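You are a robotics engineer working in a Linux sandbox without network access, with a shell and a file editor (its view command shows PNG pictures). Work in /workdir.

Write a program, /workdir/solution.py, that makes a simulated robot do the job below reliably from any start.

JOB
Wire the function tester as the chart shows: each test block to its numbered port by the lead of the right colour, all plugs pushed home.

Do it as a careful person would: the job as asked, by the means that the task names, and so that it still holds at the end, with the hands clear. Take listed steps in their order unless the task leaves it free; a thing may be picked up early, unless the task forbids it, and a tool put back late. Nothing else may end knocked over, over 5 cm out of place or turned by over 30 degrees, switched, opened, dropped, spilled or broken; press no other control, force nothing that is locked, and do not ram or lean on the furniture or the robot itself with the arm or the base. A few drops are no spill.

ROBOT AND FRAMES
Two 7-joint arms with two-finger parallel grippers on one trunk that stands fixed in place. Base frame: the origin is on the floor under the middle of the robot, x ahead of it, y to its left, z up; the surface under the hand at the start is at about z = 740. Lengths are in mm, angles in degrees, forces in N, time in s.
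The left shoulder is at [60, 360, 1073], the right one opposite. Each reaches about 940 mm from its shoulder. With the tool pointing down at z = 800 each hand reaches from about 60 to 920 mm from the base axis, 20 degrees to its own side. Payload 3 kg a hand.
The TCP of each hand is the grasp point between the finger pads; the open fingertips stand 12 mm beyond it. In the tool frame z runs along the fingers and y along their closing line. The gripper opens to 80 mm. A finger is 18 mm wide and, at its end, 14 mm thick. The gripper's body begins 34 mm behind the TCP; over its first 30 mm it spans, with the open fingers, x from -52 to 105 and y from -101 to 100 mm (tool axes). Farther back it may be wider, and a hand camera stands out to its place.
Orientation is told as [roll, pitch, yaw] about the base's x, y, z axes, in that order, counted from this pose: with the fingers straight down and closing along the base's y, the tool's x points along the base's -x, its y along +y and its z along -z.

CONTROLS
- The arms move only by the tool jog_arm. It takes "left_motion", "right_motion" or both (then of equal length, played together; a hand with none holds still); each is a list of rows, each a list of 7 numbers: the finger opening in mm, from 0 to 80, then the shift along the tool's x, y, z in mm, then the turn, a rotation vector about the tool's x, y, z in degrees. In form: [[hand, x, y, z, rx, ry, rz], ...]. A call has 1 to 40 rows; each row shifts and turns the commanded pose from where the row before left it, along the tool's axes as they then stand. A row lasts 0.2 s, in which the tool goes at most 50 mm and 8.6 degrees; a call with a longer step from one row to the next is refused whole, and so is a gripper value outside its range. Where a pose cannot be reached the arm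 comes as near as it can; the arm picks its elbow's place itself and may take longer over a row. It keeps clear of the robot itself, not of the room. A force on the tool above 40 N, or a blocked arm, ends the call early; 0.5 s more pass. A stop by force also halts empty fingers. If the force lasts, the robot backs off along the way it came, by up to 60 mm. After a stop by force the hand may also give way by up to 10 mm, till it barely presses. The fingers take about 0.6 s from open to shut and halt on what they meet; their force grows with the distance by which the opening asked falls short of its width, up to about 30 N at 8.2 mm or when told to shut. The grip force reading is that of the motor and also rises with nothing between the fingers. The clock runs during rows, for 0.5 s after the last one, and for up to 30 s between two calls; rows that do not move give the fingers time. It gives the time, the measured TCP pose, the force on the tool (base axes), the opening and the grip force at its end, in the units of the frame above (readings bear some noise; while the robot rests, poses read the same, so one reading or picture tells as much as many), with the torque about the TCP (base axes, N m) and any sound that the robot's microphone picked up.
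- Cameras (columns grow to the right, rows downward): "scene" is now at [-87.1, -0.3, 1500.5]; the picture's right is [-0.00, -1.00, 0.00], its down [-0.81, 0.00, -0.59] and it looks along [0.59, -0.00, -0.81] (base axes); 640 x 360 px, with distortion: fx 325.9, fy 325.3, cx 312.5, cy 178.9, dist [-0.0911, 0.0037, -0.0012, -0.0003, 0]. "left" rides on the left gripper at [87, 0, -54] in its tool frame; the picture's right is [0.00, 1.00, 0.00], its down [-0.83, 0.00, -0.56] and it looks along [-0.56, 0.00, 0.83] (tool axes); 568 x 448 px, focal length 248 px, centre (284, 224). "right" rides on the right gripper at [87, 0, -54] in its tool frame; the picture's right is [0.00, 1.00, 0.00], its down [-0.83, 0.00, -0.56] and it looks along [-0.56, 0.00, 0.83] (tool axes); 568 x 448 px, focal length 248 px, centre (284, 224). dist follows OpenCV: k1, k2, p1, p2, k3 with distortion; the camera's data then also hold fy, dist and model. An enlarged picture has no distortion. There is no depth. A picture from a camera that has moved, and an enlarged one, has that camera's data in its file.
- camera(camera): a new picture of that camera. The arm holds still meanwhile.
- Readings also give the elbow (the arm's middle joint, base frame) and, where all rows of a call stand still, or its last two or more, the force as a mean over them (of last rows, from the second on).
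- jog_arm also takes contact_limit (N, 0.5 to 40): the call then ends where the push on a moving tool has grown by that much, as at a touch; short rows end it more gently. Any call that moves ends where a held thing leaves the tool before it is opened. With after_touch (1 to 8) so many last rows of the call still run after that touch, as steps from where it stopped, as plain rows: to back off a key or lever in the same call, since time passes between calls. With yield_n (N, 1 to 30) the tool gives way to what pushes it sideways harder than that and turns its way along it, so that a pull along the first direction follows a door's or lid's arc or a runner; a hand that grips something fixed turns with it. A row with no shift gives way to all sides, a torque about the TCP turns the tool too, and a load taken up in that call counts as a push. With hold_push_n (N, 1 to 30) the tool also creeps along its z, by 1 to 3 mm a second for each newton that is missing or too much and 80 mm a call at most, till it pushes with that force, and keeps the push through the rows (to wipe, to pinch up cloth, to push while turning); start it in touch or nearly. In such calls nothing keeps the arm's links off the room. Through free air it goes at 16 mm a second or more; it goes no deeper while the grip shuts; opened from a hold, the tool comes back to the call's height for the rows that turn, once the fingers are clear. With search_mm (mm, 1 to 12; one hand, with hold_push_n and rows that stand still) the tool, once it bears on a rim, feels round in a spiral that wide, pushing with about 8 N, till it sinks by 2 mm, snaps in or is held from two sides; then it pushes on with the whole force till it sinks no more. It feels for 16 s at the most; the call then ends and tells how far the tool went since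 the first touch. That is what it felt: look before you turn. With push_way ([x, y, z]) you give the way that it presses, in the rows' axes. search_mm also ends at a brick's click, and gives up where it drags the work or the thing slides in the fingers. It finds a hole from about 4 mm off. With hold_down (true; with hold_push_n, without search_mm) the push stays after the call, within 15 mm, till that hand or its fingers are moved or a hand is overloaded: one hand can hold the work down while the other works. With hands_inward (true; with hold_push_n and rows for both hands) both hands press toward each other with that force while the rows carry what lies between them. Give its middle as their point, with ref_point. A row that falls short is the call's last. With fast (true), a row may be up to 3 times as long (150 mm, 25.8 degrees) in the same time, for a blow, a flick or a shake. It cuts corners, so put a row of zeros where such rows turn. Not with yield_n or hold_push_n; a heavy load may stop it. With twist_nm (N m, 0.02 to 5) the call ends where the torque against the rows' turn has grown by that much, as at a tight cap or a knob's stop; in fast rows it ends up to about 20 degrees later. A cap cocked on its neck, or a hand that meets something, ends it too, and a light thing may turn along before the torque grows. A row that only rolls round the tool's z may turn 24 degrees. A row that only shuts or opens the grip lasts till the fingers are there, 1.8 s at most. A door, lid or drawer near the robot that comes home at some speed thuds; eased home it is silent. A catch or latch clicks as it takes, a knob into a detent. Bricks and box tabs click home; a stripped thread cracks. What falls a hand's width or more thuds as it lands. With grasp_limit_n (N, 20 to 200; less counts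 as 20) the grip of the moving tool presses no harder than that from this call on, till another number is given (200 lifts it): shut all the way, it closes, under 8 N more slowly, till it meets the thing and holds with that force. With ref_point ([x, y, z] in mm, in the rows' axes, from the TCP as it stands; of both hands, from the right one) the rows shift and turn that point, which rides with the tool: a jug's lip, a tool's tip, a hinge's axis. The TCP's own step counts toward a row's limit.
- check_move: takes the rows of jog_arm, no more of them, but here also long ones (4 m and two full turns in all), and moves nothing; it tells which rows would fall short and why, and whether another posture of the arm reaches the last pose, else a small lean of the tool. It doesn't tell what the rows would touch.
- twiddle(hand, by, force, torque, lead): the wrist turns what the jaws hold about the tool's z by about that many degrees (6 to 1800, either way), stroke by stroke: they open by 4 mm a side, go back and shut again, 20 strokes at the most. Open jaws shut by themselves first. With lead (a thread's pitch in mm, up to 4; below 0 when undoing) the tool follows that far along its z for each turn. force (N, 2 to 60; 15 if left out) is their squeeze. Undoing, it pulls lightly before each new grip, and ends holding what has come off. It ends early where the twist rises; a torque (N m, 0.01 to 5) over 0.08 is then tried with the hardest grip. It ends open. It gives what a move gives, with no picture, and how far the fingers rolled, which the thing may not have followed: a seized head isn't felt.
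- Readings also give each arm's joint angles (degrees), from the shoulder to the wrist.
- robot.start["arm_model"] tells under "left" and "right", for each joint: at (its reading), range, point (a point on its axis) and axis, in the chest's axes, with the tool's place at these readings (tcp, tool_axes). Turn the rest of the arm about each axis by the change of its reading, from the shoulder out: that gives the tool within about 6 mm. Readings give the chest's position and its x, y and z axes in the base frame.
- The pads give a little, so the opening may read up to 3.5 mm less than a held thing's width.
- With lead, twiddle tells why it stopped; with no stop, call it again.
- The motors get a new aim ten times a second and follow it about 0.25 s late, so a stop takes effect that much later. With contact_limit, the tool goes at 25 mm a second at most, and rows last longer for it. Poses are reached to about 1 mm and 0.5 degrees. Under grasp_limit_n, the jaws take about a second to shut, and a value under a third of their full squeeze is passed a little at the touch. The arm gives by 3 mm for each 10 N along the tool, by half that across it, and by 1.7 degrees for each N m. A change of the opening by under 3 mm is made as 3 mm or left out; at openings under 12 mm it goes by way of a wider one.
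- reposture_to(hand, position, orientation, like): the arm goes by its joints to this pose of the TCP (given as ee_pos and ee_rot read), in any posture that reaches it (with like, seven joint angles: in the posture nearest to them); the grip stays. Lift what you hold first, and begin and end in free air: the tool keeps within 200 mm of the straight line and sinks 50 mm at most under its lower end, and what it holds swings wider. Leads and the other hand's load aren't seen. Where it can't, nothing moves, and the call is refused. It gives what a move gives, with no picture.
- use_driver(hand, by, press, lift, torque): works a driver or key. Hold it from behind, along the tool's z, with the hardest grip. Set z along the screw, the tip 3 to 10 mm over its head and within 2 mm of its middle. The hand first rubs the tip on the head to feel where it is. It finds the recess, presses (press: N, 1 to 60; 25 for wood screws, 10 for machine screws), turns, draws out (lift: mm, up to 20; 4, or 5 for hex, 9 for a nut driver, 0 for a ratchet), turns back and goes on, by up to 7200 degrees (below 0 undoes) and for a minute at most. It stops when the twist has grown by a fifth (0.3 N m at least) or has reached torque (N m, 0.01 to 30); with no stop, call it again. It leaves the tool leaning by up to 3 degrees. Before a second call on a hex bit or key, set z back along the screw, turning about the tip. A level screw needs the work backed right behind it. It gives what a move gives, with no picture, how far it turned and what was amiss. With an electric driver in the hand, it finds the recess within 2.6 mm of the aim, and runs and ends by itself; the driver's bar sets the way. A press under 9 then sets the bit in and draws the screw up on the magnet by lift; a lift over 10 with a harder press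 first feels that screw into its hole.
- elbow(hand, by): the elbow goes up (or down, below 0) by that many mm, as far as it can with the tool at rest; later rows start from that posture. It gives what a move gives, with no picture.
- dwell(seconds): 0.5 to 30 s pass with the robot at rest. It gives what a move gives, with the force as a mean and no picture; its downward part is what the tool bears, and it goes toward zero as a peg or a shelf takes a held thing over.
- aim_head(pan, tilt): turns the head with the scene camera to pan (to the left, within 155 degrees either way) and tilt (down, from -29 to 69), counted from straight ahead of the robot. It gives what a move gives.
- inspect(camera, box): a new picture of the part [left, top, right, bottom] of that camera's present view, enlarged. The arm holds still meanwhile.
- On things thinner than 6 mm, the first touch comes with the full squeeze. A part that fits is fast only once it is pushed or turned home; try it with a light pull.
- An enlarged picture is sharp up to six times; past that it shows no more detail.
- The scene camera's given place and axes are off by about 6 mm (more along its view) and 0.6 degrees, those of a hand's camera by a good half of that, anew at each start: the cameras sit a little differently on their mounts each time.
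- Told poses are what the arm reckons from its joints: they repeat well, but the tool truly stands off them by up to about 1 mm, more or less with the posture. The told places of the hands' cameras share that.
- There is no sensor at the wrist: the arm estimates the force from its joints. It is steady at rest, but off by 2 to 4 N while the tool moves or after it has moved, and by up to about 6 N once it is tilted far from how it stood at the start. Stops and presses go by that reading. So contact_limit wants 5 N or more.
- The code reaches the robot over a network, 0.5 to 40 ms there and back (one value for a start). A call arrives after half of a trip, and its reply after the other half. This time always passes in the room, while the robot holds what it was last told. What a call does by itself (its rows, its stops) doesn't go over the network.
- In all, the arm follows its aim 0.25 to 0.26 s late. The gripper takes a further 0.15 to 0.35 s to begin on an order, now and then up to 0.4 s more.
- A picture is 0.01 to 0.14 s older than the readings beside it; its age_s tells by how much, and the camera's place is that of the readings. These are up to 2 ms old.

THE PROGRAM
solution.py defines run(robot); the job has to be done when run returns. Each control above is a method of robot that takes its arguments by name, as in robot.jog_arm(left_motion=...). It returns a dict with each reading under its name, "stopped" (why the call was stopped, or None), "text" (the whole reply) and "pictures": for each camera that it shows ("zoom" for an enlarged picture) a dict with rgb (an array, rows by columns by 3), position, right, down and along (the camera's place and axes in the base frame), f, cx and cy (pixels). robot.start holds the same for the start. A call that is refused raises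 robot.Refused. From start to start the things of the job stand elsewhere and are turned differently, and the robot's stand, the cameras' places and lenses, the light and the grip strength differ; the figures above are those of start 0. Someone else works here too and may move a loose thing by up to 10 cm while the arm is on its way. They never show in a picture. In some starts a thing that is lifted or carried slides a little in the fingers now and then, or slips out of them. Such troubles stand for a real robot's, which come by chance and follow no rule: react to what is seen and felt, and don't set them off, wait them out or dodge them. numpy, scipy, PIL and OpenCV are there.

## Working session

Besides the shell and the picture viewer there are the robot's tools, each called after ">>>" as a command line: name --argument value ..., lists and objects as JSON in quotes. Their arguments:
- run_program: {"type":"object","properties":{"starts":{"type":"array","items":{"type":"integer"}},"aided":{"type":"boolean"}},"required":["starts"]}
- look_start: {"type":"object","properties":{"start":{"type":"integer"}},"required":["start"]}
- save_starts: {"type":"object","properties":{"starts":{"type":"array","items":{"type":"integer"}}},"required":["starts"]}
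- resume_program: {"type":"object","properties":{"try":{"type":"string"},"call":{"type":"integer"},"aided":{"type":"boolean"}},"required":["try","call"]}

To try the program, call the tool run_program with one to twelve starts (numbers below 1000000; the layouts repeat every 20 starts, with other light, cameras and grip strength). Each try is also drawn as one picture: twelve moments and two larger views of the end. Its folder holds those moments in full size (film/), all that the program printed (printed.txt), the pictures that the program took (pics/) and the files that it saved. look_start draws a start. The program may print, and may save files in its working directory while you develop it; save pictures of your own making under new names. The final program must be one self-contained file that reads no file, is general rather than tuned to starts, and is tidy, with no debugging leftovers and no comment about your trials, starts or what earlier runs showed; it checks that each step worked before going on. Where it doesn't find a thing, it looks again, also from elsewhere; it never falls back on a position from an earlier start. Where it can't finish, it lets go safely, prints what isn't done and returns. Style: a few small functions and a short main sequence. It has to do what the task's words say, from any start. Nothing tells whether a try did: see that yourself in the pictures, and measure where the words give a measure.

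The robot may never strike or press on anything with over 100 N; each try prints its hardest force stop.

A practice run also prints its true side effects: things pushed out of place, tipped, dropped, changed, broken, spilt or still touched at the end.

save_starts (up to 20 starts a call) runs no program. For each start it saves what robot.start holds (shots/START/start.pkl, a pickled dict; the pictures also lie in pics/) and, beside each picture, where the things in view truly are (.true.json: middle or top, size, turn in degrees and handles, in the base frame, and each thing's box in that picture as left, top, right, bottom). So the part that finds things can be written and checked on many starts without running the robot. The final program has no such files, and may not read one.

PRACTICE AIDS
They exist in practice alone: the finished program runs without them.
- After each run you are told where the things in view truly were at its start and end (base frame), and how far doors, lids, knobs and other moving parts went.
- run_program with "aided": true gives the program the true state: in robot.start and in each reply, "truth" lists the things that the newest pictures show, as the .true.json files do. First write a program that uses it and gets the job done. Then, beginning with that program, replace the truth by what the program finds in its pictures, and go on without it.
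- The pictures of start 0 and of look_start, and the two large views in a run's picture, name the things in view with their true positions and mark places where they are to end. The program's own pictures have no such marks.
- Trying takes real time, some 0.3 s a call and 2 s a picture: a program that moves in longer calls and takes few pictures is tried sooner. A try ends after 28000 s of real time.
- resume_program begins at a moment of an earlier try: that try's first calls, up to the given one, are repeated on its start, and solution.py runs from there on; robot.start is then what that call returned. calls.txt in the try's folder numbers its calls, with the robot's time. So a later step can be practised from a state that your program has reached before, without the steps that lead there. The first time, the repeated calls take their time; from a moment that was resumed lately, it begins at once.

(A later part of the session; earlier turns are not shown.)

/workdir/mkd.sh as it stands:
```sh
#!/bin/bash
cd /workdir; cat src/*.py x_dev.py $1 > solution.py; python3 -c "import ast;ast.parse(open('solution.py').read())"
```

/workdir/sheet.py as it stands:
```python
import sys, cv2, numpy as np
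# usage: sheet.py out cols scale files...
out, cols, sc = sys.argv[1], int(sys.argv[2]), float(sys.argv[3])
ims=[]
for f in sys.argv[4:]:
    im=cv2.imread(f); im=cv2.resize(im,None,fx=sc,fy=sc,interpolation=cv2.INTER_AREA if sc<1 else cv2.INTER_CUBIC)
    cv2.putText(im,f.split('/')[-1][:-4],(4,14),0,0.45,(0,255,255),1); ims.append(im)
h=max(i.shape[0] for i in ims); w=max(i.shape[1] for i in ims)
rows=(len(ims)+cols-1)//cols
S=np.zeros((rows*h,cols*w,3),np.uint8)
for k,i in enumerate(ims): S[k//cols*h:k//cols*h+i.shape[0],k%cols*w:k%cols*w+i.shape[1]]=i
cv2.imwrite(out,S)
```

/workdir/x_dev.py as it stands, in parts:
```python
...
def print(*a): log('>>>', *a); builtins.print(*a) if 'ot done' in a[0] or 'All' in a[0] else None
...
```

```bash
cd /workdir && cat src/70_plan.py src/80_steps.py src/90_main.py
```

```text
# ---------------------------------------------------------------- what to do next

@dataclass
class End:
    """A loose end of a lead: its plug if that shows, its cord from there on, and the socket that it is for."""
    colour: str
    plug: Plug
    course: np.ndarray
    socket: int


@dataclass
class Step:
    """Something that a hand can do with an end: from `pose` by way of `via` to `goal`."""
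    cost: float
    action: object
    hand: Hand
    end: End
    opening: float
    pose: Pose
    via: Pose
    goal: Pose


@lru_cache
def hand_outline(opening):
    """Points on the fingers, the body and the camera of a hand, in its tool frame."""
    lines = []
    for x, y in product((-1, 1), repeat=2):
        lines += [[(9 * x, y * opening / 2, 12), (9 * x, y * (opening / 2 + 14), 12), (11 * x, y * (opening / 2 + 26), -23)],
                  [(18 * x, 101 * y, -35), (32 * x, 101 * y, -95), (45 * x, 0, -113)],
                  [(-18, 16 * y, -35), (-52, 16 * y, -45), (-52, 16 * y, -81)],
                  [(32, 13 * y, -80), (73, 13 * y, -64), (92, 13 * y, -50), (105, 13 * y, -65)]]
        lines += [[(half * x, 0, z), (half * x, 101 * y, z)] for half, z in ((3, -35), (10, -35), (18, -35), (23, -55), (27, -75))]
    return np.vstack([np.linspace(a, b, int(np.linalg.norm(np.subtract(a, b)) / 9) + 2)
                      for line in lines for a, b in zip(line, line[1:])])


def over_table(point, heading, lean, clearance):
    """The pose over that point in which the fingertips clear the table by so much."""
    tip = 12 * np.cos(np.radians(lean)) + 9 * abs(np.sin(np.radians(lean)))
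    return Pose(at_height(point, tip + clearance), heading, lean)


class Bench:
    """The fixture, the wiring that is asked for, and how far it has come."""

    def __init__(self, wall, wiring, blocks, ports):
        self.wall, self.wiring, self.seated, self.setbacks = wall, wiring, set(), []
        self.axes = np.column_stack([wall.right, wall.inward, UP])
        self.boxes = [self.box(wall.sockets[ports].mean(0), 127, 0, 150, 103)]
        for socket in wall.sockets[blocks]:
            self.boxes += [self.box(socket, 39, 0, 62, 77), self.box(socket, 32, 10, 55, 106)]

    def box(self, point, half_width, near, far, height):
        return at_height(point, 0) @ self.axes + [[-half_width, near, -50], [half_width, far, height]]

    def room(self, pose, opening):
        """How far a hand in that pose stays from the fixture and the seated plugs."""
        boxes = np.array(self.boxes + [self.box(self.wall.sockets[s], 9, -40, 0, 48) for s in self.seated])
        points = ((pose.point + hand_outline(opening) @ pose.axes.T) @ self.axes)[:, None]
        return np.maximum(boxes[:, 0] - points, points - boxes[:, 1]).max(-1).min()

    def distrust(self, action, point):
        """An extra cost for doing again what has failed at that place."""
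        return 0.6 * DISTRUST * sum(step.action is action and apart(step.pose.point, point) < 20 for step in self.setbacks)

    def partner(self, end):
        """The socket of the lead's other end."""
        return sum(self.wiring[end.colour]) - end.socket

    def ends(self, table, colour):
        """The loose ends of that lead."""
        sockets = [socket for socket in self.wiring[colour] if socket not in self.seated]
        plugs = [plug for plug in table.plugs(colour) if self.wall.gap(plug.point) > 12
                 or all(apart(plug.point, self.wall.sockets[socket]) > 45 for socket in self.seated)][:len(sockets)]
        ends = [(plug, table.trace(colour, plug.point - (BODY / 2 + BOOT) * unit(plug.heading), plug.heading + 180)) for plug in plugs]
        if len(ends) == 1 and len(sockets) == 2:
            ends.append((None, ends[0][1][::-1]))
        elif not ends and len(sockets) == 1:
            boot = self.wall.sockets[sum(self.wiring[colour]) - sockets[0]] - (BODY + BOOT) * self.wall.inward
            ends.append((None, table.trace(colour, boot, self.wall.heading + 180)[::-1]))
        ends.sort(key=lambda end: end[1][0] @ self.wall.right)
        return [End(colour, *end, socket) for end, socket in zip(ends, sockets)]

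    def seat(self, socket, held):
        """The pose in which a plug that was taken in the pose `held` is home in that socket."""
        point = self.wall.sockets[socket] - (BODY / 2 + GRIP_BACK) * self.wall.inward
        return Pose(point + (held.point[2] - TABLE - THICK / 2) * UP, self.wall.heading, held.lean)


def grip_pose(plug, heading, clearance):
    return over_table(plug.point - GRIP_BACK * unit(heading), heading, GRIP_LEAN, clearance)


def plug_grip(table, clearances, plug, hand):
    """The pose that takes the plug: deep if the table is bare beside it, else over the cords; None if it is boxed in."""
    cords, plugs = clearances
    ahead, middle = unit(plug.heading), plug.point - GRIP_BACK * unit(plug.heading)
    pads = at_height(middle, CORD / 2) + np.linspace(-22, 22, 12)[:, None] * unit(plug.heading + 90)
    spine = plug.point + np.linspace(-24, 8, 17)[:, None] * ahead + 5 * UP
    if table.at(cords, spine).min() < 1 or table.at(plugs, pads + 5 * UP).min() < 12:
        return None
    return grip_pose(plug, hand.turned(plug.heading), 1.5 if table.at(cords, pads).min() > 11 else CORD + 1)


def plugging_steps(bench, table, clearances, end, hand):
    """The way to carry the plug to its socket, if it can be taken as it lies."""
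    pose = end.plug and plug_grip(table, clearances, end.plug, hand)
    if pose and abs(pose.heading) < 200 and bench.room(pose, GRIP_OPENING) > 3:
        seat = bench.seat(end.socket, pose)
        cost = (0.1 * (apart(hand.shoulder, seat.point) + apart(hand.shoulder, pose.point))
                + 0.5 * apart(seat.point, end.course[-1]) + bench.distrust(plug_in, pose.point))
        yield Step(cost, plug_in, hand, end, GRIP_OPENING, pose, seat.at_height(CARRY), seat)


def cord_places(end):
    """Places along the cord: their distance from the plug's boot, the point and the heading toward the plug."""
    for i in range(4, min(35, len(end.course) - 3), 2):
        yield 5.0 * i, end.course[i], heading_of(end.course[i - 3] - end.course[i + 3])


def best_pinch(bench, table, clearances, end, hand, flip):
    """The best way to take the cord, with the camera toward the plug or (flip) away from it.

    Near the wall the hand only has room if the fingers close at a skew to the cord.
    """
    ways = []
    for length, point, heading in cord_places(end):
        cost = 0.6 * abs(length - 45) + 0.1 * apart(hand.shoulder, point) + bench.distrust(lay_out, point)
        for skew, lean in product((0, 25, -25, 40, -40, 50, -50, 60, -60), (0, 9, -9)):
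            pose = over_table(point, hand.turned(heading + skew + flip), lean, 0.7)
            to_wall = unit(heading + skew) @ bench.wall.inward
            if abs(pose.heading) < 235 and bench.wall.gap(point) > 30:
                ways.append((cost + 0.7 * abs(skew) + abs(lean) + 20 * to_wall, pose, skew, length))
    for cost, pose, skew, length in sorted(ways, key=lambda way: way[0]):
        opening = round(28 * np.tan(np.radians(abs(skew))) + 20)
        pads = at_height(pose.point, CORD / 2) + np.linspace(-1, 1, 15)[:, None] * (opening / 2 + 7) * unit(pose.heading + 90)
        if table.at(clearances[0], pads).min() > 11.5 and table.at(clearances[1], pads).min() > 16 and bench.room(pose, opening) > 3:
            return cost, opening, pose, pose.heading - skew, length


def free_place(bench, table, clearances, end, heading, trail):
    """Where to put down a cord, held `trail` behind its plug, so that the plug lies free with that heading."""
    def lack(value, wanted):
        return np.clip(wanted - value, 0, None)

    cords, plugs = clearances
    places = table.sheet.points[::8, ::8].reshape(-1, 3)
    holds, moved = places - trail * unit(heading), apart(places, end.plug.point if end.plug else end.course[0])
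    pads = places[:, None] + np.linspace(-25, 25, 6)[:, None] * unit(heading + 90)
    inside = ndimage.distance_transform_edt(np.pad(table.valid, 1))[1:-1, 1:-1]
    cost = 0.4 * moved + 10 * lack(moved, 45) + 4 * lack(table.at(cords, pads).min(1), 18)
    for points, from_plugs in ((places, 45), (holds, 25)):
        cost += 10 * (lack(table.at(plugs, points), from_plugs) + lack(table.at(inside, points), 45)
                      + lack(bench.wall.gap(points), 160 if bench.seated else 135))
    if bench.partner(end) in bench.seated:
        cost += 50 * lack(5 * len(end.course) - 45, apart(places - 60 * unit(heading), end.course[-1]))
    return holds[cost.argmin()]


def laying_steps(bench, table, clearances, end, hand):
    """Ways to carry the end by its cord to a free place, and lay it there along the wall."""
    wanted = bench.wall.heading + 90 * np.sign(bench.partner(end) - end.socket)
    for flip in (0, 180):
        pinch = best_pinch(bench, table, clearances, end, hand, flip)
        if pinch:
            cost, opening, pose, square, length = pinch
            heading = hand.sign * max(hand.sign * (square + np.clip(wrap(wanted + flip - square), -50, 50)), -30)
            trail = length + BODY / 2 + BOOT
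            goal = over_table(free_place(bench, table, clearances, end, heading - flip, trail), heading, 0, 9)
            via = goal.shifted(max(trail - 60, 0) * unit(heading - flip)).at_height(max(CARRY, 30 + 0.8 * trail))
            yield Step(cost + max(abs(heading) - 180, 0), lay_out, hand, end, opening, pose, via, goal)


def raking_steps(bench, table, clearances, end, hand):
    """Ways to set the shut fingers down between the wall and the cord, and draw it out."""
    for length, point, heading in cord_places(end):
        draw = 85 - bench.wall.gap(point)
        if draw < 15 or abs(unit(heading) @ bench.wall.inward) > 0.6:
            continue
        path = point - np.linspace(-18, draw + 10, 12)[:, None] * bench.wall.inward
        clutter = sum(np.clip(22 - table.at(clearance, path), 0, None).mean() for clearance in clearances)
        cost = 120 + 0.3 * abs(length - 90) + 10 * clutter + 0.1 * apart(hand.shoulder, point) + bench.distrust(rake, point)
        for behind, (turn, lean) in product((14, 9, 6, 3), ((180, -10), (180, -20), (180, -28), (0, 35), (0, 44))):
            pose = over_table(point + behind * bench.wall.inward, hand.turned(bench.wall.heading + turn), lean, 0.7)
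            if behind >= 14 - 0.25 * abs(lean) - 6 * (turn == 0) and bench.room(pose, 0) > 1.5:
                goal = pose.shifted(-(draw + behind) * bench.wall.inward)
                yield Step(cost + 8 * max(9 - behind, 0) + abs(lean), rake, hand, end, 0, pose, goal, goal)
                break


def queue(bench, table, leads):
    """The leads in the order in which to wire them: one that is begun, then the uppermost and nearest to the wall."""
    def place(colour):
        course = max((end.course for end in leads[colour]), key=len)
        covered = len(table.lying_on(course) & set(leads) - {colour})
        return bench.wall.gap(course).mean() + 80 * covered - 1000 * bool(bench.seated & set(bench.wiring[colour]))
    return [leads[colour] for colour in sorted(leads, key=place)]


def next_step(bench, table, hands):
    """First clear the foot of the wall; then wire lead after lead, freeing a plug only where it cannot be taken."""
    leads = {colour: ends for colour in COLOURS if (ends := bench.ends(table, colour))}
    clearances = {colour: table.clearances(colour) for colour in leads}
    cramped = [end for ends in leads.values() for end in ends
               if not end.plug or bench.room(grip_pose(end.plug, end.plug.heading, 1.5), GRIP_OPENING) <= 3]
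    freeing = (laying_steps, raking_steps)
    stages = [(cramped, freeing), *product(queue(bench, table, leads), ((plugging_steps,), freeing))]
    for most in (DISTRUST, np.inf):
        for ends, kinds in stages:
            steps = [step for end, kind, hand in product(ends, kinds, hands)
                     for step in kind(bench, table, clearances[end.colour], end, hand) if step.cost < most]
            for step in sorted(steps, key=lambda step: step.cost)[:12]:
                if step.hand.reaches(step.pose.at_height(150), step.pose, step.via, step.goal):
                    return step
    raise Failed('no hand can get at a loose lead')


# ---------------------------------------------------------------- the steps

def look_down(step, wall):
    """Bring the hand over its pose; the map of what lies there now."""
    step.hand.opening = float(step.opening)
    step.hand.go(step.pose.at_height(150), step.pose.at_height(CARRY))
    picture = step.hand.camera.look()
    sheet = plan_sheet(at_height(step.pose.point, CORD / 2), step.pose.heading, (120, 120))
    return Map(sheet, *picture.sample(sheet.points), picture.position, wall)


def check_hold(hand, widths):
    if not widths[0] < hand.width < widths[1]:
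        raise Failed(f'the {hand.side} hand does not hold what it should')


def let_go(hand, opening):
    """Open a little, and wide once the fingers are over the plugs, so that no cord stays between them."""
    hand.grip(opening)
    hand.move(hand.pose.shifted(25 * UP), step=15)
    hand.grip(80)
    hand.move(hand.pose.at_height(150), step=20)


def put_back(hand, pose, opening):
    """Return what the hand may hold to where it came from."""
    if hand.width > 1 and apart(hand.pose.point, pose.point) > 5:
        hand.move(hand.pose.at_height(CARRY), pose.at_height(CARRY), contact_limit=GENTLE)
    if hand.width > 1:
        hand.move(hand.pose.at_height(pose.point[2] - TABLE + 3), contact_limit=GENTLE)
    let_go(hand, opening)


def push_home(hand, ready, wall):
    """Push till the plug snaps in; where the pin meets the rim, draw back and aim a little beside."""
    for aside, up, lean in ((0, 0, 0), (0, 1.5, 5), (0, -1.5, -5), (3.5, 0, 0), (-3.5, 0, 0), (0, 2, 12), (0, -3, -6)):
        aim = Pose(ready.point + aside * wall.right + up * UP, ready.heading, ready.lean + lean)
        hand.settle(aim)
        check_hold(hand, PLUG_WIDTHS)
        ahead = [0.0, *map(float, 2 * hand.axes.T @ wall.inward), 0.0, 0.0, 0.0]
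        if 'snap' in hand.jog([ahead] * 20, contact_limit=PUSH)['text']:
            return
        hand.move(hand.pose.shifted((wall.gap(hand.pose.point) - wall.gap(ready.point)) * wall.inward), step=10)
    raise Failed('the plug did not snap in')


def plug_in(bench, step):
    hand, colour, wall = step.hand, step.end.colour, bench.wall
    view = look_down(step, wall)
    plugs = [plug for plug in view.plugs(colour)
             if apart(plug.point, step.end.plug.point) < 12 and abs(wrap(plug.heading - step.end.plug.heading)) < 25]
    pose = plugs and plug_grip(view, view.clearances(colour), plugs[0], hand)
    if not pose or bench.room(pose, GRIP_OPENING) < 0:
        raise Failed(f'the {colour} plug does not lie free where it was seen')
    hand.go(pose.at_height(CARRY - 20), pose, contact_limit=GENTLE)
    hand.settle(pose)
    ready = bench.seat(step.end.socket, hand.pose).shifted(-(PIN + 12) * wall.inward)
    hand.grip(0)
    try:
        check_hold(hand, PLUG_WIDTHS)
        hand.go(pose.at_height(CARRY), ready.at_height(CARRY), ready, contact_limit=GENTLE)
        push_home(hand, ready, wall)
    except Failed:
        put_back(hand, pose, GRIP_OPENING)
        raise
    bench.seated.add(step.end.socket)
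    let_go(hand, GRIP_OPENING)


def lay_out(bench, step):
    hand = step.hand
    middle = look_down(step, bench.wall).cord_across(step.end.colour, step.pose.point, step.pose.heading + 90)
    pose = over_table(middle, step.pose.heading, step.pose.lean, 0.7)
    if bench.room(pose, step.opening) < 1:
        pose = step.pose
    hand.go(pose.at_height(CARRY - 20), pose, contact_limit=GENTLE)
    hand.grip(0)
    try:
        check_hold(hand, CORD_WIDTHS)
        hand.go(pose.at_height(CARRY), step.via, contact_limit=GENTLE)
        check_hold(hand, CORD_WIDTHS)
    except Failed:
        put_back(hand, pose, step.opening)
        raise
    hand.move(step.goal, contact_limit=GENTLE)
    let_go(hand, 24)


def rake(bench, step):
    hand = step.hand
    hand.opening = 0.0
    hand.go(step.pose.at_height(150), step.pose.at_height(CARRY))
    hand.go(step.pose, contact_limit=GENTLE)
    hand.go(step.goal, contact_limit=GENTLE)
    hand.move(step.goal.shifted(4 * bench.wall.inward).at_height(CARRY), step=15)


# ---------------------------------------------------------------- the job

def read_bench(robot, head, hands):
    """Read the chart and measure the fixture; if that fails, again with the head at other angles."""
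    for pan, tilt in ((0, 47), (6, 43), (-6, 51), (12, 47)):
        robot.aim_head(pan=pan, tilt=tilt)
        head.look()
        try:
            wall = find_wall(head)
            wiring, blocks, ports = read_wiring(head, wall)
            return Bench(calibrate(head, hands, wall, blocks, ports), wiring, blocks, ports)
        except Failed as reason:
            print(f'Looking again: {reason}.')
    raise Failed('the chart or the sockets cannot be made out')


def wire(bench, head, hands):
    for _ in range(60):
        table = survey(head, hands, bench.wall)
        bench.seated -= table.empty(bench.wall.sockets)
        if len(bench.seated) == len(bench.wall.sockets):
            return
        step = next_step(bench, table, hands)
        try:
            step.action(bench, step)
        except Failed as reason:
            print(f'Trying otherwise: {reason}.')
            bench.setbacks.append(step)
        step.hand.park()
    raise Failed('too many steps have failed')


def run(robot):
    head, hands = Camera(robot, 'scene'), [Hand(robot, side) for side in SIDES]
    for hand in hands:
        hand.park()
    try:
        wire(read_bench(robot, head, hands), head, hands)
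        print('All leads are plugged in as the chart shows.')
    except Failed as reason:
        print(f'Not done: {reason}.')
```

```bash
cd /workdir && cat x_dev.py x_pre.py t_held.py held.py sm.py stops.py ins.py ms.sh stp.sh maps.py fake.py
```

```text
# ======== development hooks
import pickle, time, builtins
np.set_printoptions(precision=1, suppress=True, linewidth=220)
LOG = open('log.txt', 'w')
def log(*a): builtins.print(*a, file=LOG, flush=True)
def print(*a): log('>>>', *a); builtins.print(*a) if 'ot done' in a[0] or 'All' in a[0] else None
def save(name, rgb): cv2.imwrite(name + '.jpg', np.uint8(np.clip(rgb, 0, 255))[:, :, ::-1], [1, 92])
S = dict(n=0, calls=0)
_jog = Hand.jog
def held(hand, r):
    ps = [t for t in r.get('truth', []) if t['name'].endswith(' plug') and np.linalg.norm(np.array(t['centre']) - hand.pose.point) < 30]
    if not ps or hand.opening > 0: return ''
    t = min(ps, key=lambda t: np.linalg.norm(np.array(t['centre']) - hand.pose.point)); d = np.array(t['centre']) - hand.pose.point
    return f"HELD {t['name'][0]} {d @ unit(hand.pose.heading):.1f} {d @ unit(hand.pose.heading + 90):.1f} {d[2]:.1f} t{t['tilt']}"
def jog(self, rows, **o):
    r = _jog(self, rows, **o)
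    extra = [l for l in r['text'].split('\n') if any(k in l for k in ('heard', 'first touch', 'search', 'felt'))]
    log(f"   {r['clock']:.0f}s", self.side[0], len(rows), {k: v for k, v in o.items() if k != 'push_way'} or '', self.pose.point - [0, 0, TABLE], round(self.pose.heading), round(self.pose.lean), 'w', self.width, 'F', self.force, self.joints.astype(int), (r['stopped'] or '').replace('the force on the tool ', '')[:60], *extra, held(self, r))
    return r
Hand.jog = jog
_reaches = Hand.reaches
def reaches(self, *poses):
    rows = [row for row, _ in self.route(poses, 150.0, 30.0)]
    ok = _reaches(self, *poses)
    if not ok: log('  unreach', self.side, poses[1].point, round(poses[1].heading), poses[1].lean, poses[-1].point, round(poses[-1].heading), self.robot.check_move(**{f'{self.side}_motion': rows})['text'][:260])
    return ok
Hand.reaches = reaches
_init = Map.__init__
def init(self, sheet, rgb, valid, eye, wall):
    _init(self, sheet, rgb, valid, eye, wall)
    if rgb.shape[1] < 200:
        pal = np.array([[255,40,40],[255,230,0],[0,200,0],[40,90,255],[255,255,255],[70,70,70]])
        save(f"h{S['n']:02d}", cv2.resize(np.hstack([rgb, np.float32(pal[self.labels])]), None, fx=2, fy=2))
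Map.__init__ = init
_next = next_step
def next_step(bench, table, hands):
    S['n'] += 1; t = time.time(); im = np.uint8(table.rgb).copy()
    pickle.dump(dict(rgb=im.copy(), valid=np.packbits(table.valid), eye=table.eye, sockets=bench.wall.sockets, seated=set(bench.seated), origin=table.sheet.origin), open(f"m{S['n']:02d}.pkl", 'wb'))
    try: step = _next(bench, table, hands)
    except Failed: save(f"m{S['n']:02d}", im); raise
    P = lambda p: tuple(int(v) for v in table.sheet.pixel(p))
    for pose, c in ((step.pose, (255, 0, 255)), (step.goal, (0, 255, 255))):
        w = (step.opening / 2 + 14) * pose.axes[:, 1]
        cv2.line(im, P(pose.point - w), P(pose.point + w), c, 2); cv2.line(im, P(pose.point), P(pose.point + 15 * unit(pose.heading)), c, 1)
    cv2.putText(im, f"{S['n']} {step.action.__name__} {step.end.colour}", (90, 370), 0, 0.9, (255, 255, 0), 2)
    save(f"m{S['n']:02d}", im)
    log(f"STEP {S['n']}", step.action.__name__, step.end.colour, step.end.socket, step.hand.side, 'cost', round(step.cost), 'open', step.opening, step.pose.point - [0, 0, TABLE], round(step.pose.heading), step.pose.lean, '->', step.goal.point - [0, 0, TABLE], round(step.goal.heading), 'gap', round(bench.wall.gap(step.pose.point)), f'{time.time() - t:.1f}s')
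    return step
_survey = survey
def survey(head, hands, wall):
    t = _survey(head, hands, wall); save('end', t.rgb); log('  empty', sorted(t.empty(wall.sockets))); return t

import pickle, time
np.set_printoptions(precision=1, suppress=True, linewidth=200)
LOG = open('log.txt', 'w')
def log(*a): print(*a, file=LOG, flush=True)
def save(name, rgb): cv2.imwrite(name + '.png', np.uint8(rgb[:, :, ::-1]))
def setup(robot):
    hands = [Hand(robot, s) for s in SIDES]
    for h in hands: h.park()
    robot.aim_head(pan=0, tilt=47)
    head = Camera(robot, 'scene'); head.look()
    wall = find_wall(head)
    wall = calibrate(head, hands, wall, [0, 1, 2, 8, 9], [3, 4, 5, 6, 7])
    return hands, head, wall
def tip(lean): return 12 * np.cos(np.radians(lean)) + 9 * abs(np.sin(np.radians(lean)))
def st(h, what): log(what, h.pose.point - [0, 0, TABLE], round(h.pose.heading, 1), round(h.pose.lean, 1), 'w', h.width, 'F', h.force, h.reply['stopped'], h.joints)
import sys, time
from held import *
from fake import module
m = module(); from scipy.optimize import minimize; from itertools import product
np.set_printoptions(precision=1, suppress=True, linewidth=200)
def ring(along, r):
    a = np.linspace(0, 2 * np.pi, 16, endpoint=False)
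    return np.column_stack([np.full(16, along), r * np.cos(a), r * np.sin(a)])
def parts(L=13.5, H=7.5, R=2.0, rp=2.6, rb0=4.6, rb1=2.9, bl=11, rc=2.3):
    ball = np.array([p for p in product((-1, -0.5, 0, 0.5, 1), repeat=3) if max(map(abs, p)) == 1]); ball = ball / np.linalg.norm(ball, axis=1)[:, None]
    body = np.vstack([c * np.array([L - R, H - R, H - R]) + R * ball[(ball * c >= 0).all(1)] for c in product((-1, 1), repeat=3)])
    return [(body, 255), (np.vstack([ring(-L, rb0), ring(-L - bl, rb1)]), 255), (np.vstack([ring(-L, rc), ring(-70, rc)]), 255), (np.vstack([ring(L, rp), ring(L + 9, rp)]), 0)]
def evid(d):
    rgb = cv2.GaussianBlur(np.float32(d['zoom']['rgb']), (0, 0), 1)
    v = rgb.min(-1) if d['colour'] == 'white' else np.ptp(rgb, axis=-1)
    pic = m.Picture(d['zoom'], d['error']); u0, v0 = pic.project(d['point'] + 10 * m.unit(d['heading'])).astype(int)
    own, ground = np.median(v[v0 - 25:v0 + 25, u0 - 25:u0 + 25]), np.median(v[:120])
    e = np.clip(4 * ((v - ground) / (own - ground) - 0.45), -1, 1)
    e[int(pic.project(d['point'] - 26 * m.unit(d['heading']) - 8 * m.UP)[1]):] = 0
    return pic, e
def fit(d, P, starts=(-25, 0, 20), show=False):
    pic, e = d.setdefault('ev', evid(d)); frame = np.array([m.unit(d['heading']), m.unit(d['heading'] + 90), m.UP])
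    def draw(x):
        c, s = np.cos(np.radians(x[3])), np.sin(np.radians(x[3])); im = np.zeros(e.shape, np.uint8)
        for pts, val in P:
            px = pic.project(d['point'] + (x[:3] + pts @ np.array([[c, 0, s], [0, 1, 0], [-s, 0, c]])) @ frame) - 0.5
            cv2.fillConvexPoly(im, cv2.convexHull(np.int32(16 * px)), val, cv2.LINE_AA, 4)
        return im
    f = lambda x: -np.vdot(np.float32(draw(x)), e) / 255
    best = min((minimize(f, x0, method='Nelder-Mead', options={'initial_simplex': x0 + np.vstack([np.zeros(4), np.diag([3, 1.5, 3, 10])]), 'xatol': 0.1, 'fatol': 3}) for x0 in (np.array([6., 0, -8, p]) for p in starts)), key=lambda r: r.fun)
    if show: return best.x, draw(best.x), e
    return best.x, -best.fun / draw(best.x)[:int(np.flatnonzero(e.any(1))[-1])].sum() * 255
if __name__ == '__main__':
    P = parts(); E = []; t = time.time()
    for d in D:
        x, q = fit(d, P); err = x - [*d['rel'], d['pitch']]; E.append(err)
        print(d['run'][9:], d['side'][0], d['colour'][:3], d['pitch'], err, round(q, 2), end=' | ')
    E = np.array(E); print('\n', E.mean(0), E.std(0), (time.time() - t) / len(D))
import pickle, glob, numpy as np, cv2
D=[]
for f in sorted(glob.glob('/workdir/runs/016_*/data.pkl')):
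    for d in pickle.load(open(f,'rb')):
        if not d['truth']: continue
        t=min(d['truth'],key=lambda t:np.linalg.norm(np.array(t['centre'])-d['point'])); r=np.array(t['centre'])-d['point']; h=np.radians(d['heading'])
        d['rel']=np.array([r@[np.cos(h),np.sin(h),0],r@[-np.sin(h),np.cos(h),0],r[2]]); d['pitch']=t['tilt']-90; d['run']=f.split('/')[-2]; D.append(d)
import sys,re
# one line per run: steps with their troubles
for d in sys.argv[1:]:
    out=[]
    for s in open(f'/workdir/runs/{d}/log.txt').read().split('STEP ')[1:]:
        h=s.split('\n')[0].split(); t=f"{h[0]}:{h[1][0].upper()}{h[2][0]}{h[3]}{h[4][0]}"
        n=s.count("{'contact_limit': 23}")
        if h[1]=='plug_in' and re.search(r'19\.9\]',s.split('\n')[0]): t+='s'
        if n>1: t+=f'x{n}'
        if 'pop' in s: t+='*POP'
        if 'thud' in s: t+='*THUD'
        if 'passed its limit' in s: t+='*40N'
        m=re.search(r'>>> Trying otherwise: (.*)',s)
        if m:
            w=m.group(1); t+='!'+('stop' if 'did not get' in w else 'hold' if 'not hold' in w else 'snap' if 'snap' in w else 'gone' if 'no longer' in w else 'free' if 'lie free' in w else w)
        out.append(t)
    print(d,' '.join(out)); print()
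import sys,re
for d in sys.argv[1:]:
    for s in open(f'/workdir/runs/{d}/log.txt').read().split('STEP ')[1:]:
        L=s.split('\n'); h=re.sub(r'\s+',' ',L[0]).split()
        if 'did not get' in s or 'not hold' in s:
            k=[i for i,l in enumerate(L) if 'stopped' in l or '>>>' in l or (' w ' in l and 'not hold' in s and re.search(r's . 3  \[',l))]
            l=L[k[0]] if '>>>' not in L[k[0]] else L[k[0]-1]
            l=re.sub(r'\s+',' ',l); l=re.sub(r'\] \[[-\d ]*\]',']',l).replace("{'contact_limit': 7}",'').split('stopped')[0]
            print(d[9:],h[0],h[1][:3],h[2][:3],'gap',h[-2],'op',h[8],'hold' if 'not hold' in s else '',l.split('s ',1)[1][:95])
import sys,re,numpy as np
# in-hand pose after the grip and at the first push, and the pushes
for d in sys.argv[1:]:
    L=open(f'/workdir/runs/{d}/log.txt').read().split('STEP ')[1:]; out=[]
    for s in L:
        h=s.split('\n')[0]
        if 'plug_in' not in h or "': 23}" not in s: continue
        lines=s.split('\n'); k=[i for i,l in enumerate(lines) if "': 23}" in l]
        H=[(i,l.split('HELD ')[1][2:]) for i,l in enumerate(lines) if 'HELD' in l]
        pre=[x for i,x in H if i<k[0]]
        out.append(f"{h.split()[0]}{h.split()[2][0]}{h.split()[4][0]} {pre[0] if pre else ''} > {pre[-1] if pre else ''} x{len(k)}{'' if 'heard: snap' in s else ' FAIL'}")
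    print(d,' | '.join(out)); print()
#!/bin/bash
# ms.sh rundir first last [scale cols]
cd /workdir; f=""; for i in $(seq -w $(printf %02d $2) $(printf %02d $3)); do [ -f runs/$1/m$i.jpg ] && f="$f runs/$1/m$i.jpg"; done; [ $3 -ge 90 ] && f="$f runs/$1/end.jpg"; python3 sheet.py tmp/a.png ${5:-3} ${4:-0.5} $f
#!/bin/bash
# stp.sh rundir steps...
d=$1; shift; for n in "$@"; do awk -v n=$n '/^STEP/{p=($2==n)} p' /workdir/runs/$d/log.txt | sed -e 's/{.contact_limit.: \([0-9]*\)}/c\1/' -e "s/  */ /g" -e 's/stopped in row/stop/' | cut -c1-${W:-210}; done
import pickle, numpy as np, types
from fake import module
m = module()
W={'red':[0,4],'blue':[1,6],'yellow':[2,3],'green':[5,8],'white':[7,9]}
def load(f):
    d = pickle.load(open(f, 'rb')); wall = m.Wall(d['sockets'])
    sheet = m.plan_sheet(m.at_height(wall.middle - 136 * wall.inward, m.CORD / 2), wall.heading, (1280, 408))
    valid = np.unpackbits(d['valid'])[:1280 * 408].reshape(408, 1280).astype(bool)
    b = m.Bench(wall, W, [0,1,2,8,9], [3,4,5,6,7]); b.seated = set(d['seated'])
    return b, m.Map(sheet, np.float32(d['rgb']), valid, d['eye'], wall)
def hands():
    rob = types.SimpleNamespace(start=pickle.load(open('shots/0/start.pkl','rb')))
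    m.Hand.reaches = lambda *a: True
    return [m.Hand(rob, s) for s in m.SIDES]
import glob, numpy as np, cv2, types
from util import load
def module(parts=None):
    src=''.join(open(f).read() for f in sorted(glob.glob('/workdir/src/*.py')) if parts is None or f.split('/')[-1][:2] in parts)
    open('/workdir/tmp/mod.py','w').write(src)
    import importlib.util, sys
    spec=importlib.util.spec_from_file_location('mod','/workdir/tmp/mod.py'); m=importlib.util.module_from_spec(spec); sys.modules['mod']=m; spec.loader.exec_module(m); return m
class Fake:
    def __init__(s,n):
        s.full=load(f'/workdir/surv/{n}/005_scene'); s.tiles=[load(f[:-4]) for f in sorted(glob.glob(f'/workdir/surv/{n}/*zoom.png'))]
    def camera(s,camera): return {'pictures':{'scene':s.full}}
    def inspect(s,camera,box):
        F=s.full; c=np.array([[[box[0],box[1]],[box[2],box[3]],[box[0],box[3]],[box[2],box[1]]]],float)
        K=np.array([[F['f'],0,F['cx']],[0,F['fy'],F['cy']],[0,0,1]]); n=cv2.undistortPoints(c,K,np.array(F['dist'],float))[:,0]
        lo,hi=n.min(0),n.max(0); f=min(640/(hi[0]-lo[0]),360/(hi[1]-lo[1])); d={k:F[k] for k in('position','right','down','along')}; d.update(f=f,cx=-lo[0]*f,cy=-lo[1]*f)
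        u,v=np.meshgrid(np.arange(640)+.5,np.arange(360)+.5); x,y=(u-d['cx'])/f,(v-d['cy'])/f
        out=np.zeros((360,640,3),np.uint8)
        for t in s.tiles:
            mu,mv=(x*t['f']+t['cx']-.5).astype('f'),(y*t['f']+t['cy']-.5).astype('f'); h,w=t['rgb'].shape[:2]
            ok=(mu>0)&(mu<w-1)&(mv>0)&(mv<h-1); out[ok]=cv2.remap(t['rgb'],mu,mv,cv2.INTER_CUBIC)[ok]
        d['rgb']=out; return {'pictures':{'zoom':d}}
```

```bash
cd /workdir && ./mkd.sh && ls runs | tail -30 && python3 sm.py runs/015_start{2,3,7,0,4,12}; nproc; free -g
```

```text
009_start14
009_start15
009_start16
009_start17
009_start18
009_start19
009_start8
009_start9
010_start0
011_start0
011_start10
011_start15
011_start3
012_start3
013_start10
013_start2
013_start3
013_start7
014_start10
014_start2
015_start0
015_start12
015_start2
015_start3
015_start4
015_start7
016_start10
016_start14
016_start18
016_start7
2
               total        used        free      shared  buff/cache   available
Mem:               3           0           3           0           0           3
Swap:              0           0           0Traceback (most recent call last):
  File "/workdir/sm.py", line 5, in <module>
    for s in open(f'/workdir/runs/{d}/log.txt').read().split('STEP ')[1:]:
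             ~~~~^^^^^^^^^^^^^^^^^^^^^^^^^^^^^^
FileNotFoundError: [Errno 2] No such file or directory: '/workdir/runs/runs/015_start2/log.txt'
```

```bash
cd /workdir && python3 sm.py 015_start{2,3,7,0,4,12}; python3 stops.py 015_start{2,3,7,0,4,12}; ls runs/015_start2 | head -20; du -sh runs; df -h . | tail -1
```

```text
015_start2 1:Lr4r 2:Ly2l*40N!stop 3:Ly2l 4:Ly3l 5:Pr4r 6:Pr0ls 7:Py2l!free 8:Py3rs!stop 9:Py2l!free 10:Py3rsx3 11:Ly2l 12:Py2l 13:Pw7l 14:Pw9r 15:Pg5ls 16:Pg8r 17:Pb6r 18:Lb1r!stop 19:Lb1r!stop 20:Lb1r 21:Lb1l 22:Pb1lx7!snap 23:Pb1lx7!snap 24:Lb1l!hold 25:Lb1r 26:Pb1lx7!snap 27:Pb1lx7!snap 28:Lb1r!hold 29:Lb1r!stop 30:Lb1r!stop 31:Pb1l

015_start3 1:Ly2l 2:Rr4r 3:Lr4r 4:Lr0r 5:Pr4r 6:Pr0l 7:Py3rs 8:Py2l 9:Pg8r 10:Lb6r 11:Pg5ls 12:Pw7ls 13:Pw9r 14:Pb6rs 15:Pb1l

015_start7 1:Lr4r 2:Ly3r 3:Ly2r 4:Pr4r 5:Pr0ls!stop 6:Pr0lsx7!snap 7:Pr0ls!hold 8:Pr0ls!hold 9:Lr0l!stop 10:Pg8r 11:Pg5ls 12:Py2l 13:Ly3l!stop 14:Ly3l!stop 15:Ly3l!stop 16:Ry3l 17:Ly3l!hold 18:Ly3l!stop 19:Ly3l!gone 20:Ry3l 21:Ly3l!gone 22:Ly3l!gone 23:Pb6r 24:Lb1l 25:Ry3r 26:Ly3l!gone 27:Pb1l 28:Ry3r 29:Ly3r!gone 30:Ly3r!gone 31:Pw7l 32:Pw9r!stop 33:Pw9rs!stop 34:Pw9rs 35:Lr0r!stop 36:Py3rs 37:Rr0r

015_start0 1:Lr0r!stop 2:Lr0l 3:Lr0l 4:Lr4r 5:Lg5l 6:Lg8r 7:Ry3l 8:Ly3l 9:Ly2l 10:Py3r 11:Ly2l 12:Py2l!hold 13:Py2l!hold 14:Pg8r 15:Lw9r 16:Ly2l!stop 17:Py2lsx7!snap 18:Py2lsx7!snap 19:Pg5lx7!snap 20:Pg5lx7!snap 21:Lg5l!gone 22:Lg5r!stop 23:Pg5lsx7!snap 24:Pg5lsx7!snap 25:Lg5r!stop 26:Lg5r!stop 27:Lg5r!stop 28:Lw9r 29:Lg5r!stop 30:Pg5ls!hold 31:Pg5ls!hold 32:Lg5r 33:Pg5ls!hold 34:Pg5ls 35:Pw7ls!free 36:Lw7l 37:Pw9r 38:Pw7l 39:Pr4r 40:Pr0l 41:Ly2l!gone 42:Ly2r!gone 43:Ly2l!stop 44:Pb6r 45:Lb1r 46:Pb1l 47:Py2rs

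015_start4 1:Ly3r 2:Lr0l 3:Lw9r 4:Lw7r 5:Ly2r 6:Lr4r 7:Pr4rs 8:Lr0l!stop 9:Lr0l!stop 10:Pw7ls 11:Pw9r 12:Py2l 13:Py3rs 14:Pg8r 15:Pg5l 16:Lr0l 17:Pr0ls 18:Pb6r 19:Pb1ls

015_start12 1:Lg5l 2:Ly3r 3:Lr4l 4:Pr4r 5:Pr0ls!hold 6:Py3rs 7:Py2l 8:Pg8rs 9:Pw9r 10:Pw7ls 11:Pg5ls 12:Lr0l 13:Pr0l 14:Pb1l 15:Pb6r

2 2 lay yel gap 66 op 68  l 3  [456.7 105.9 13.8] 153 -9 w 68.1 F [-0.8 -1.5 -0.1] 
2 8 plu yel gap 135 op 28  r 3  [385.7 -18.5 17.8] -70 15 w 28.3 F [0.7 0.1 3. ] 
2 18 lay blu gap 240 op 20  r 6 [281. 298. 85.3] -93 0 w 20.5 F [1. 0.6 1.7] 
2 19 lay blu gap 239 op 20  r 7 [282.5 319.4 84.8] -92 0 w 20.5 F [0.9 0.7 1.9] 
2 24 lay blu gap 222 op 20 hold l 3 [303. 272.5 12.9] 53 0 w 0.0 F [2.3 0. 0. ] 
2 28 lay blu gap 213 op 20 hold r 3 [304.6 305.8 12.1] -126 0 w 0.0 F [-1.1 1.8 0.5] 
2 29 lay blu gap 221 op 20  r 5  [303.1 271.1 110.9] -81 0 w 2.8 F [ 2.4 -1.2 0.4] 
2 30 lay blu gap 240 op 20  r 5  [322.9 309. 106.4] -90 0 w 3.0 F [ 1.2 -3.9 0.6] 
7 5 plu red gap 125 op 28  l 15 [495.4 87.9 84.7] 86 15 w 28.1 F [ 0.4 -1.2 -0.6] 
7 7 plu red gap 145 op 28 hold l 3 [476.1 76.1 20.2] 9 15 w 19.8 F [ 0.2 -1.5 2. ] HELD r 5.0 0.1 -9.2 t90
7 8 plu red gap 145 op 28 hold l 3 [477.3 77.7 20. ] 8 15 w 19.4 F [ 1.2 -1.9 1.5] HELD r 3.7 -0.2 -9.0 t90
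7 9 lay red gap 180 op 20  l 3  [443.1 77. 16.4] -13 0 w 19.4 F [ 1.4 -2.6 2.9] 
7 13 lay yel gap 80 op 68  l 3  [545.9 6.1 17.3] 136 -9 w 68.0 F [ 0.7 -1.4 -0.7] 
7 14 lay yel gap 93 op 43  l 10  [450.1 -30.5 129.2] 98 0 w 2.9 F [ 1.5 0.4 -1.6] 
7 15 lay yel gap 69 op 33  l 3  [554.6 61.5 14.7] 172 -9 w 32.8 F [-0.5 -1.4 3.2] 
7 17 lay yel gap 96 op 33 hold l 3 [522.3 8.8 12.7] 161 0 w 0.0 F [ 1.7 -2.6 0.1] 
7 18 lay yel gap 59 op 53  l 3  [557.8 -25.6 31.8] 151 -9 w 52.9 F [ 3.2 -1.4 3.4] 
7 32 plu whi gap 147 op 28  r 3  [ 476.3 -262.5 17.8] -90 15 w 28.1 F [ 0.7 -0.6 1.3] 
7 33 plu whi gap 147 op 28  r 3  [ 475.8 -262.5 17.7] -90 15 w 28.1 F [ 1.9 -0.1 1.6] 
7 35 lay red gap 189 op 20  r 7  [ 428. -232.5 97.6] 9 0 w 3.2 F [ 3. 3.6 -0.9] 
0 1 lay red gap 59 op 68  r 5 [461.8 242.5 94.8] -154 -9 w 68.0 F [-2.8 -0.2 -2. ] 
0 12 plu yel gap 150 op 28 hold l 3 [367.1 215.7 19.5] 134 15 w 20.5 F [-0.2 -0.7 -0.3] HELD y 4.5 -0.1 -2.5 t55
0 13 plu yel gap 152 op 28 hold l 3 [365. 214.2 19.7] 130 15 w 20.6 F [ 0.2 0. -2.2] HELD y 4.8 -0.2 -2.7 t52
0 16 lay yel gap 197 op 20  l 6  [338.2 214.7 136.5] 92 0 w 2.5 F [ 2.8 -2.2 -1.4] 
0 22 lay gre gap 216 op 53  r 13  [313. -95. 120.7] -35 0 w 2.8 F [ 1.1 -2.2 -3. ] 
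0 25 lay gre gap 263 op 68  r 3  [258.1 -90.2 12.3] -2 0 w 68.0 F [0.5 0.1 0.1] 
0 26 lay gre gap 262 op 68  r 3  [257.3 -90.3 12.6] -3 0 w 68.0 F [-1. -1.5 0.2] 
0 27 lay gre gap 221 op 33  r 12  [312.9 -91.3 117.2] -27 0 w 2.8 F [ 3.6 -2.3 -2.9] 
0 29 lay gre gap 255 op 68  r 6 [ 265.6 -113.5 68. ] -4 0 w 80.0 F [-0.9 0. -1.5] 
0 30 plu gre gap 256 op 28 hold l 3 [262.2 13.2 20.4] 49 15 w 19.7 F [ 0.8 -0.1 -2. ] HELD g 8.9 0.1 -9.4 t90
0 31 plu gre gap 257 op 28 hold l 3 [261.3 14.6 20.2] 50 15 w 19.5 F [-1.1 0.3 -1.2] HELD g 8.6 -0.2 -9.2 t90
0 33 plu gre gap 219 op 28 hold l 3 [300.3 16.7 20.3] 42 15 w 18.6 F [-0.8 0.4 -1.2] HELD g 7.8 0.1 -10.3 t89
0 43 lay yel gap 128 op 68  l 3  [394.2 253.8 27.3] 143 0 w 68.1 F [-2.1 -0.8 -0.4] 
4 8 lay red gap 134 op 68  l 3  [439.1 272.2 15.7] 162 0 w 67.6 F [-2.1 0. 1.6] 
4 9 lay red gap 134 op 68  l 3  [439.4 273.2 15.8] 162 0 w 67.9 F [-1.1 0.8 3.7] 
12 5 plu red gap 174 op 28 hold l 3 [399.8 326.2 20. ] 96 15 w 19.6 F [ 1.6 -0.6 -0.2] HELD r 5.9 0.2 -8.0 t95
calls.txt
end.jpg
film
film.png
h01.jpg
h02.jpg
h03.jpg
h04.jpg
h05.jpg
h06.jpg
h07.jpg
h08.jpg
h09.jpg
h10.jpg
h11.jpg
h12.jpg
h13.jpg
h14.jpg
h15.jpg
h16.jpg
1.6G	runs
/dev/vda        252G  3.0G   79G   4% /
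```

```bash
cd /workdir && ./ms.sh 015_start0 1 24 0.5 3 && python3 -c "
import cv2; print(cv2.imread('tmp/a.png').shape)"
```

```text
(1632, 1920, 3)
```

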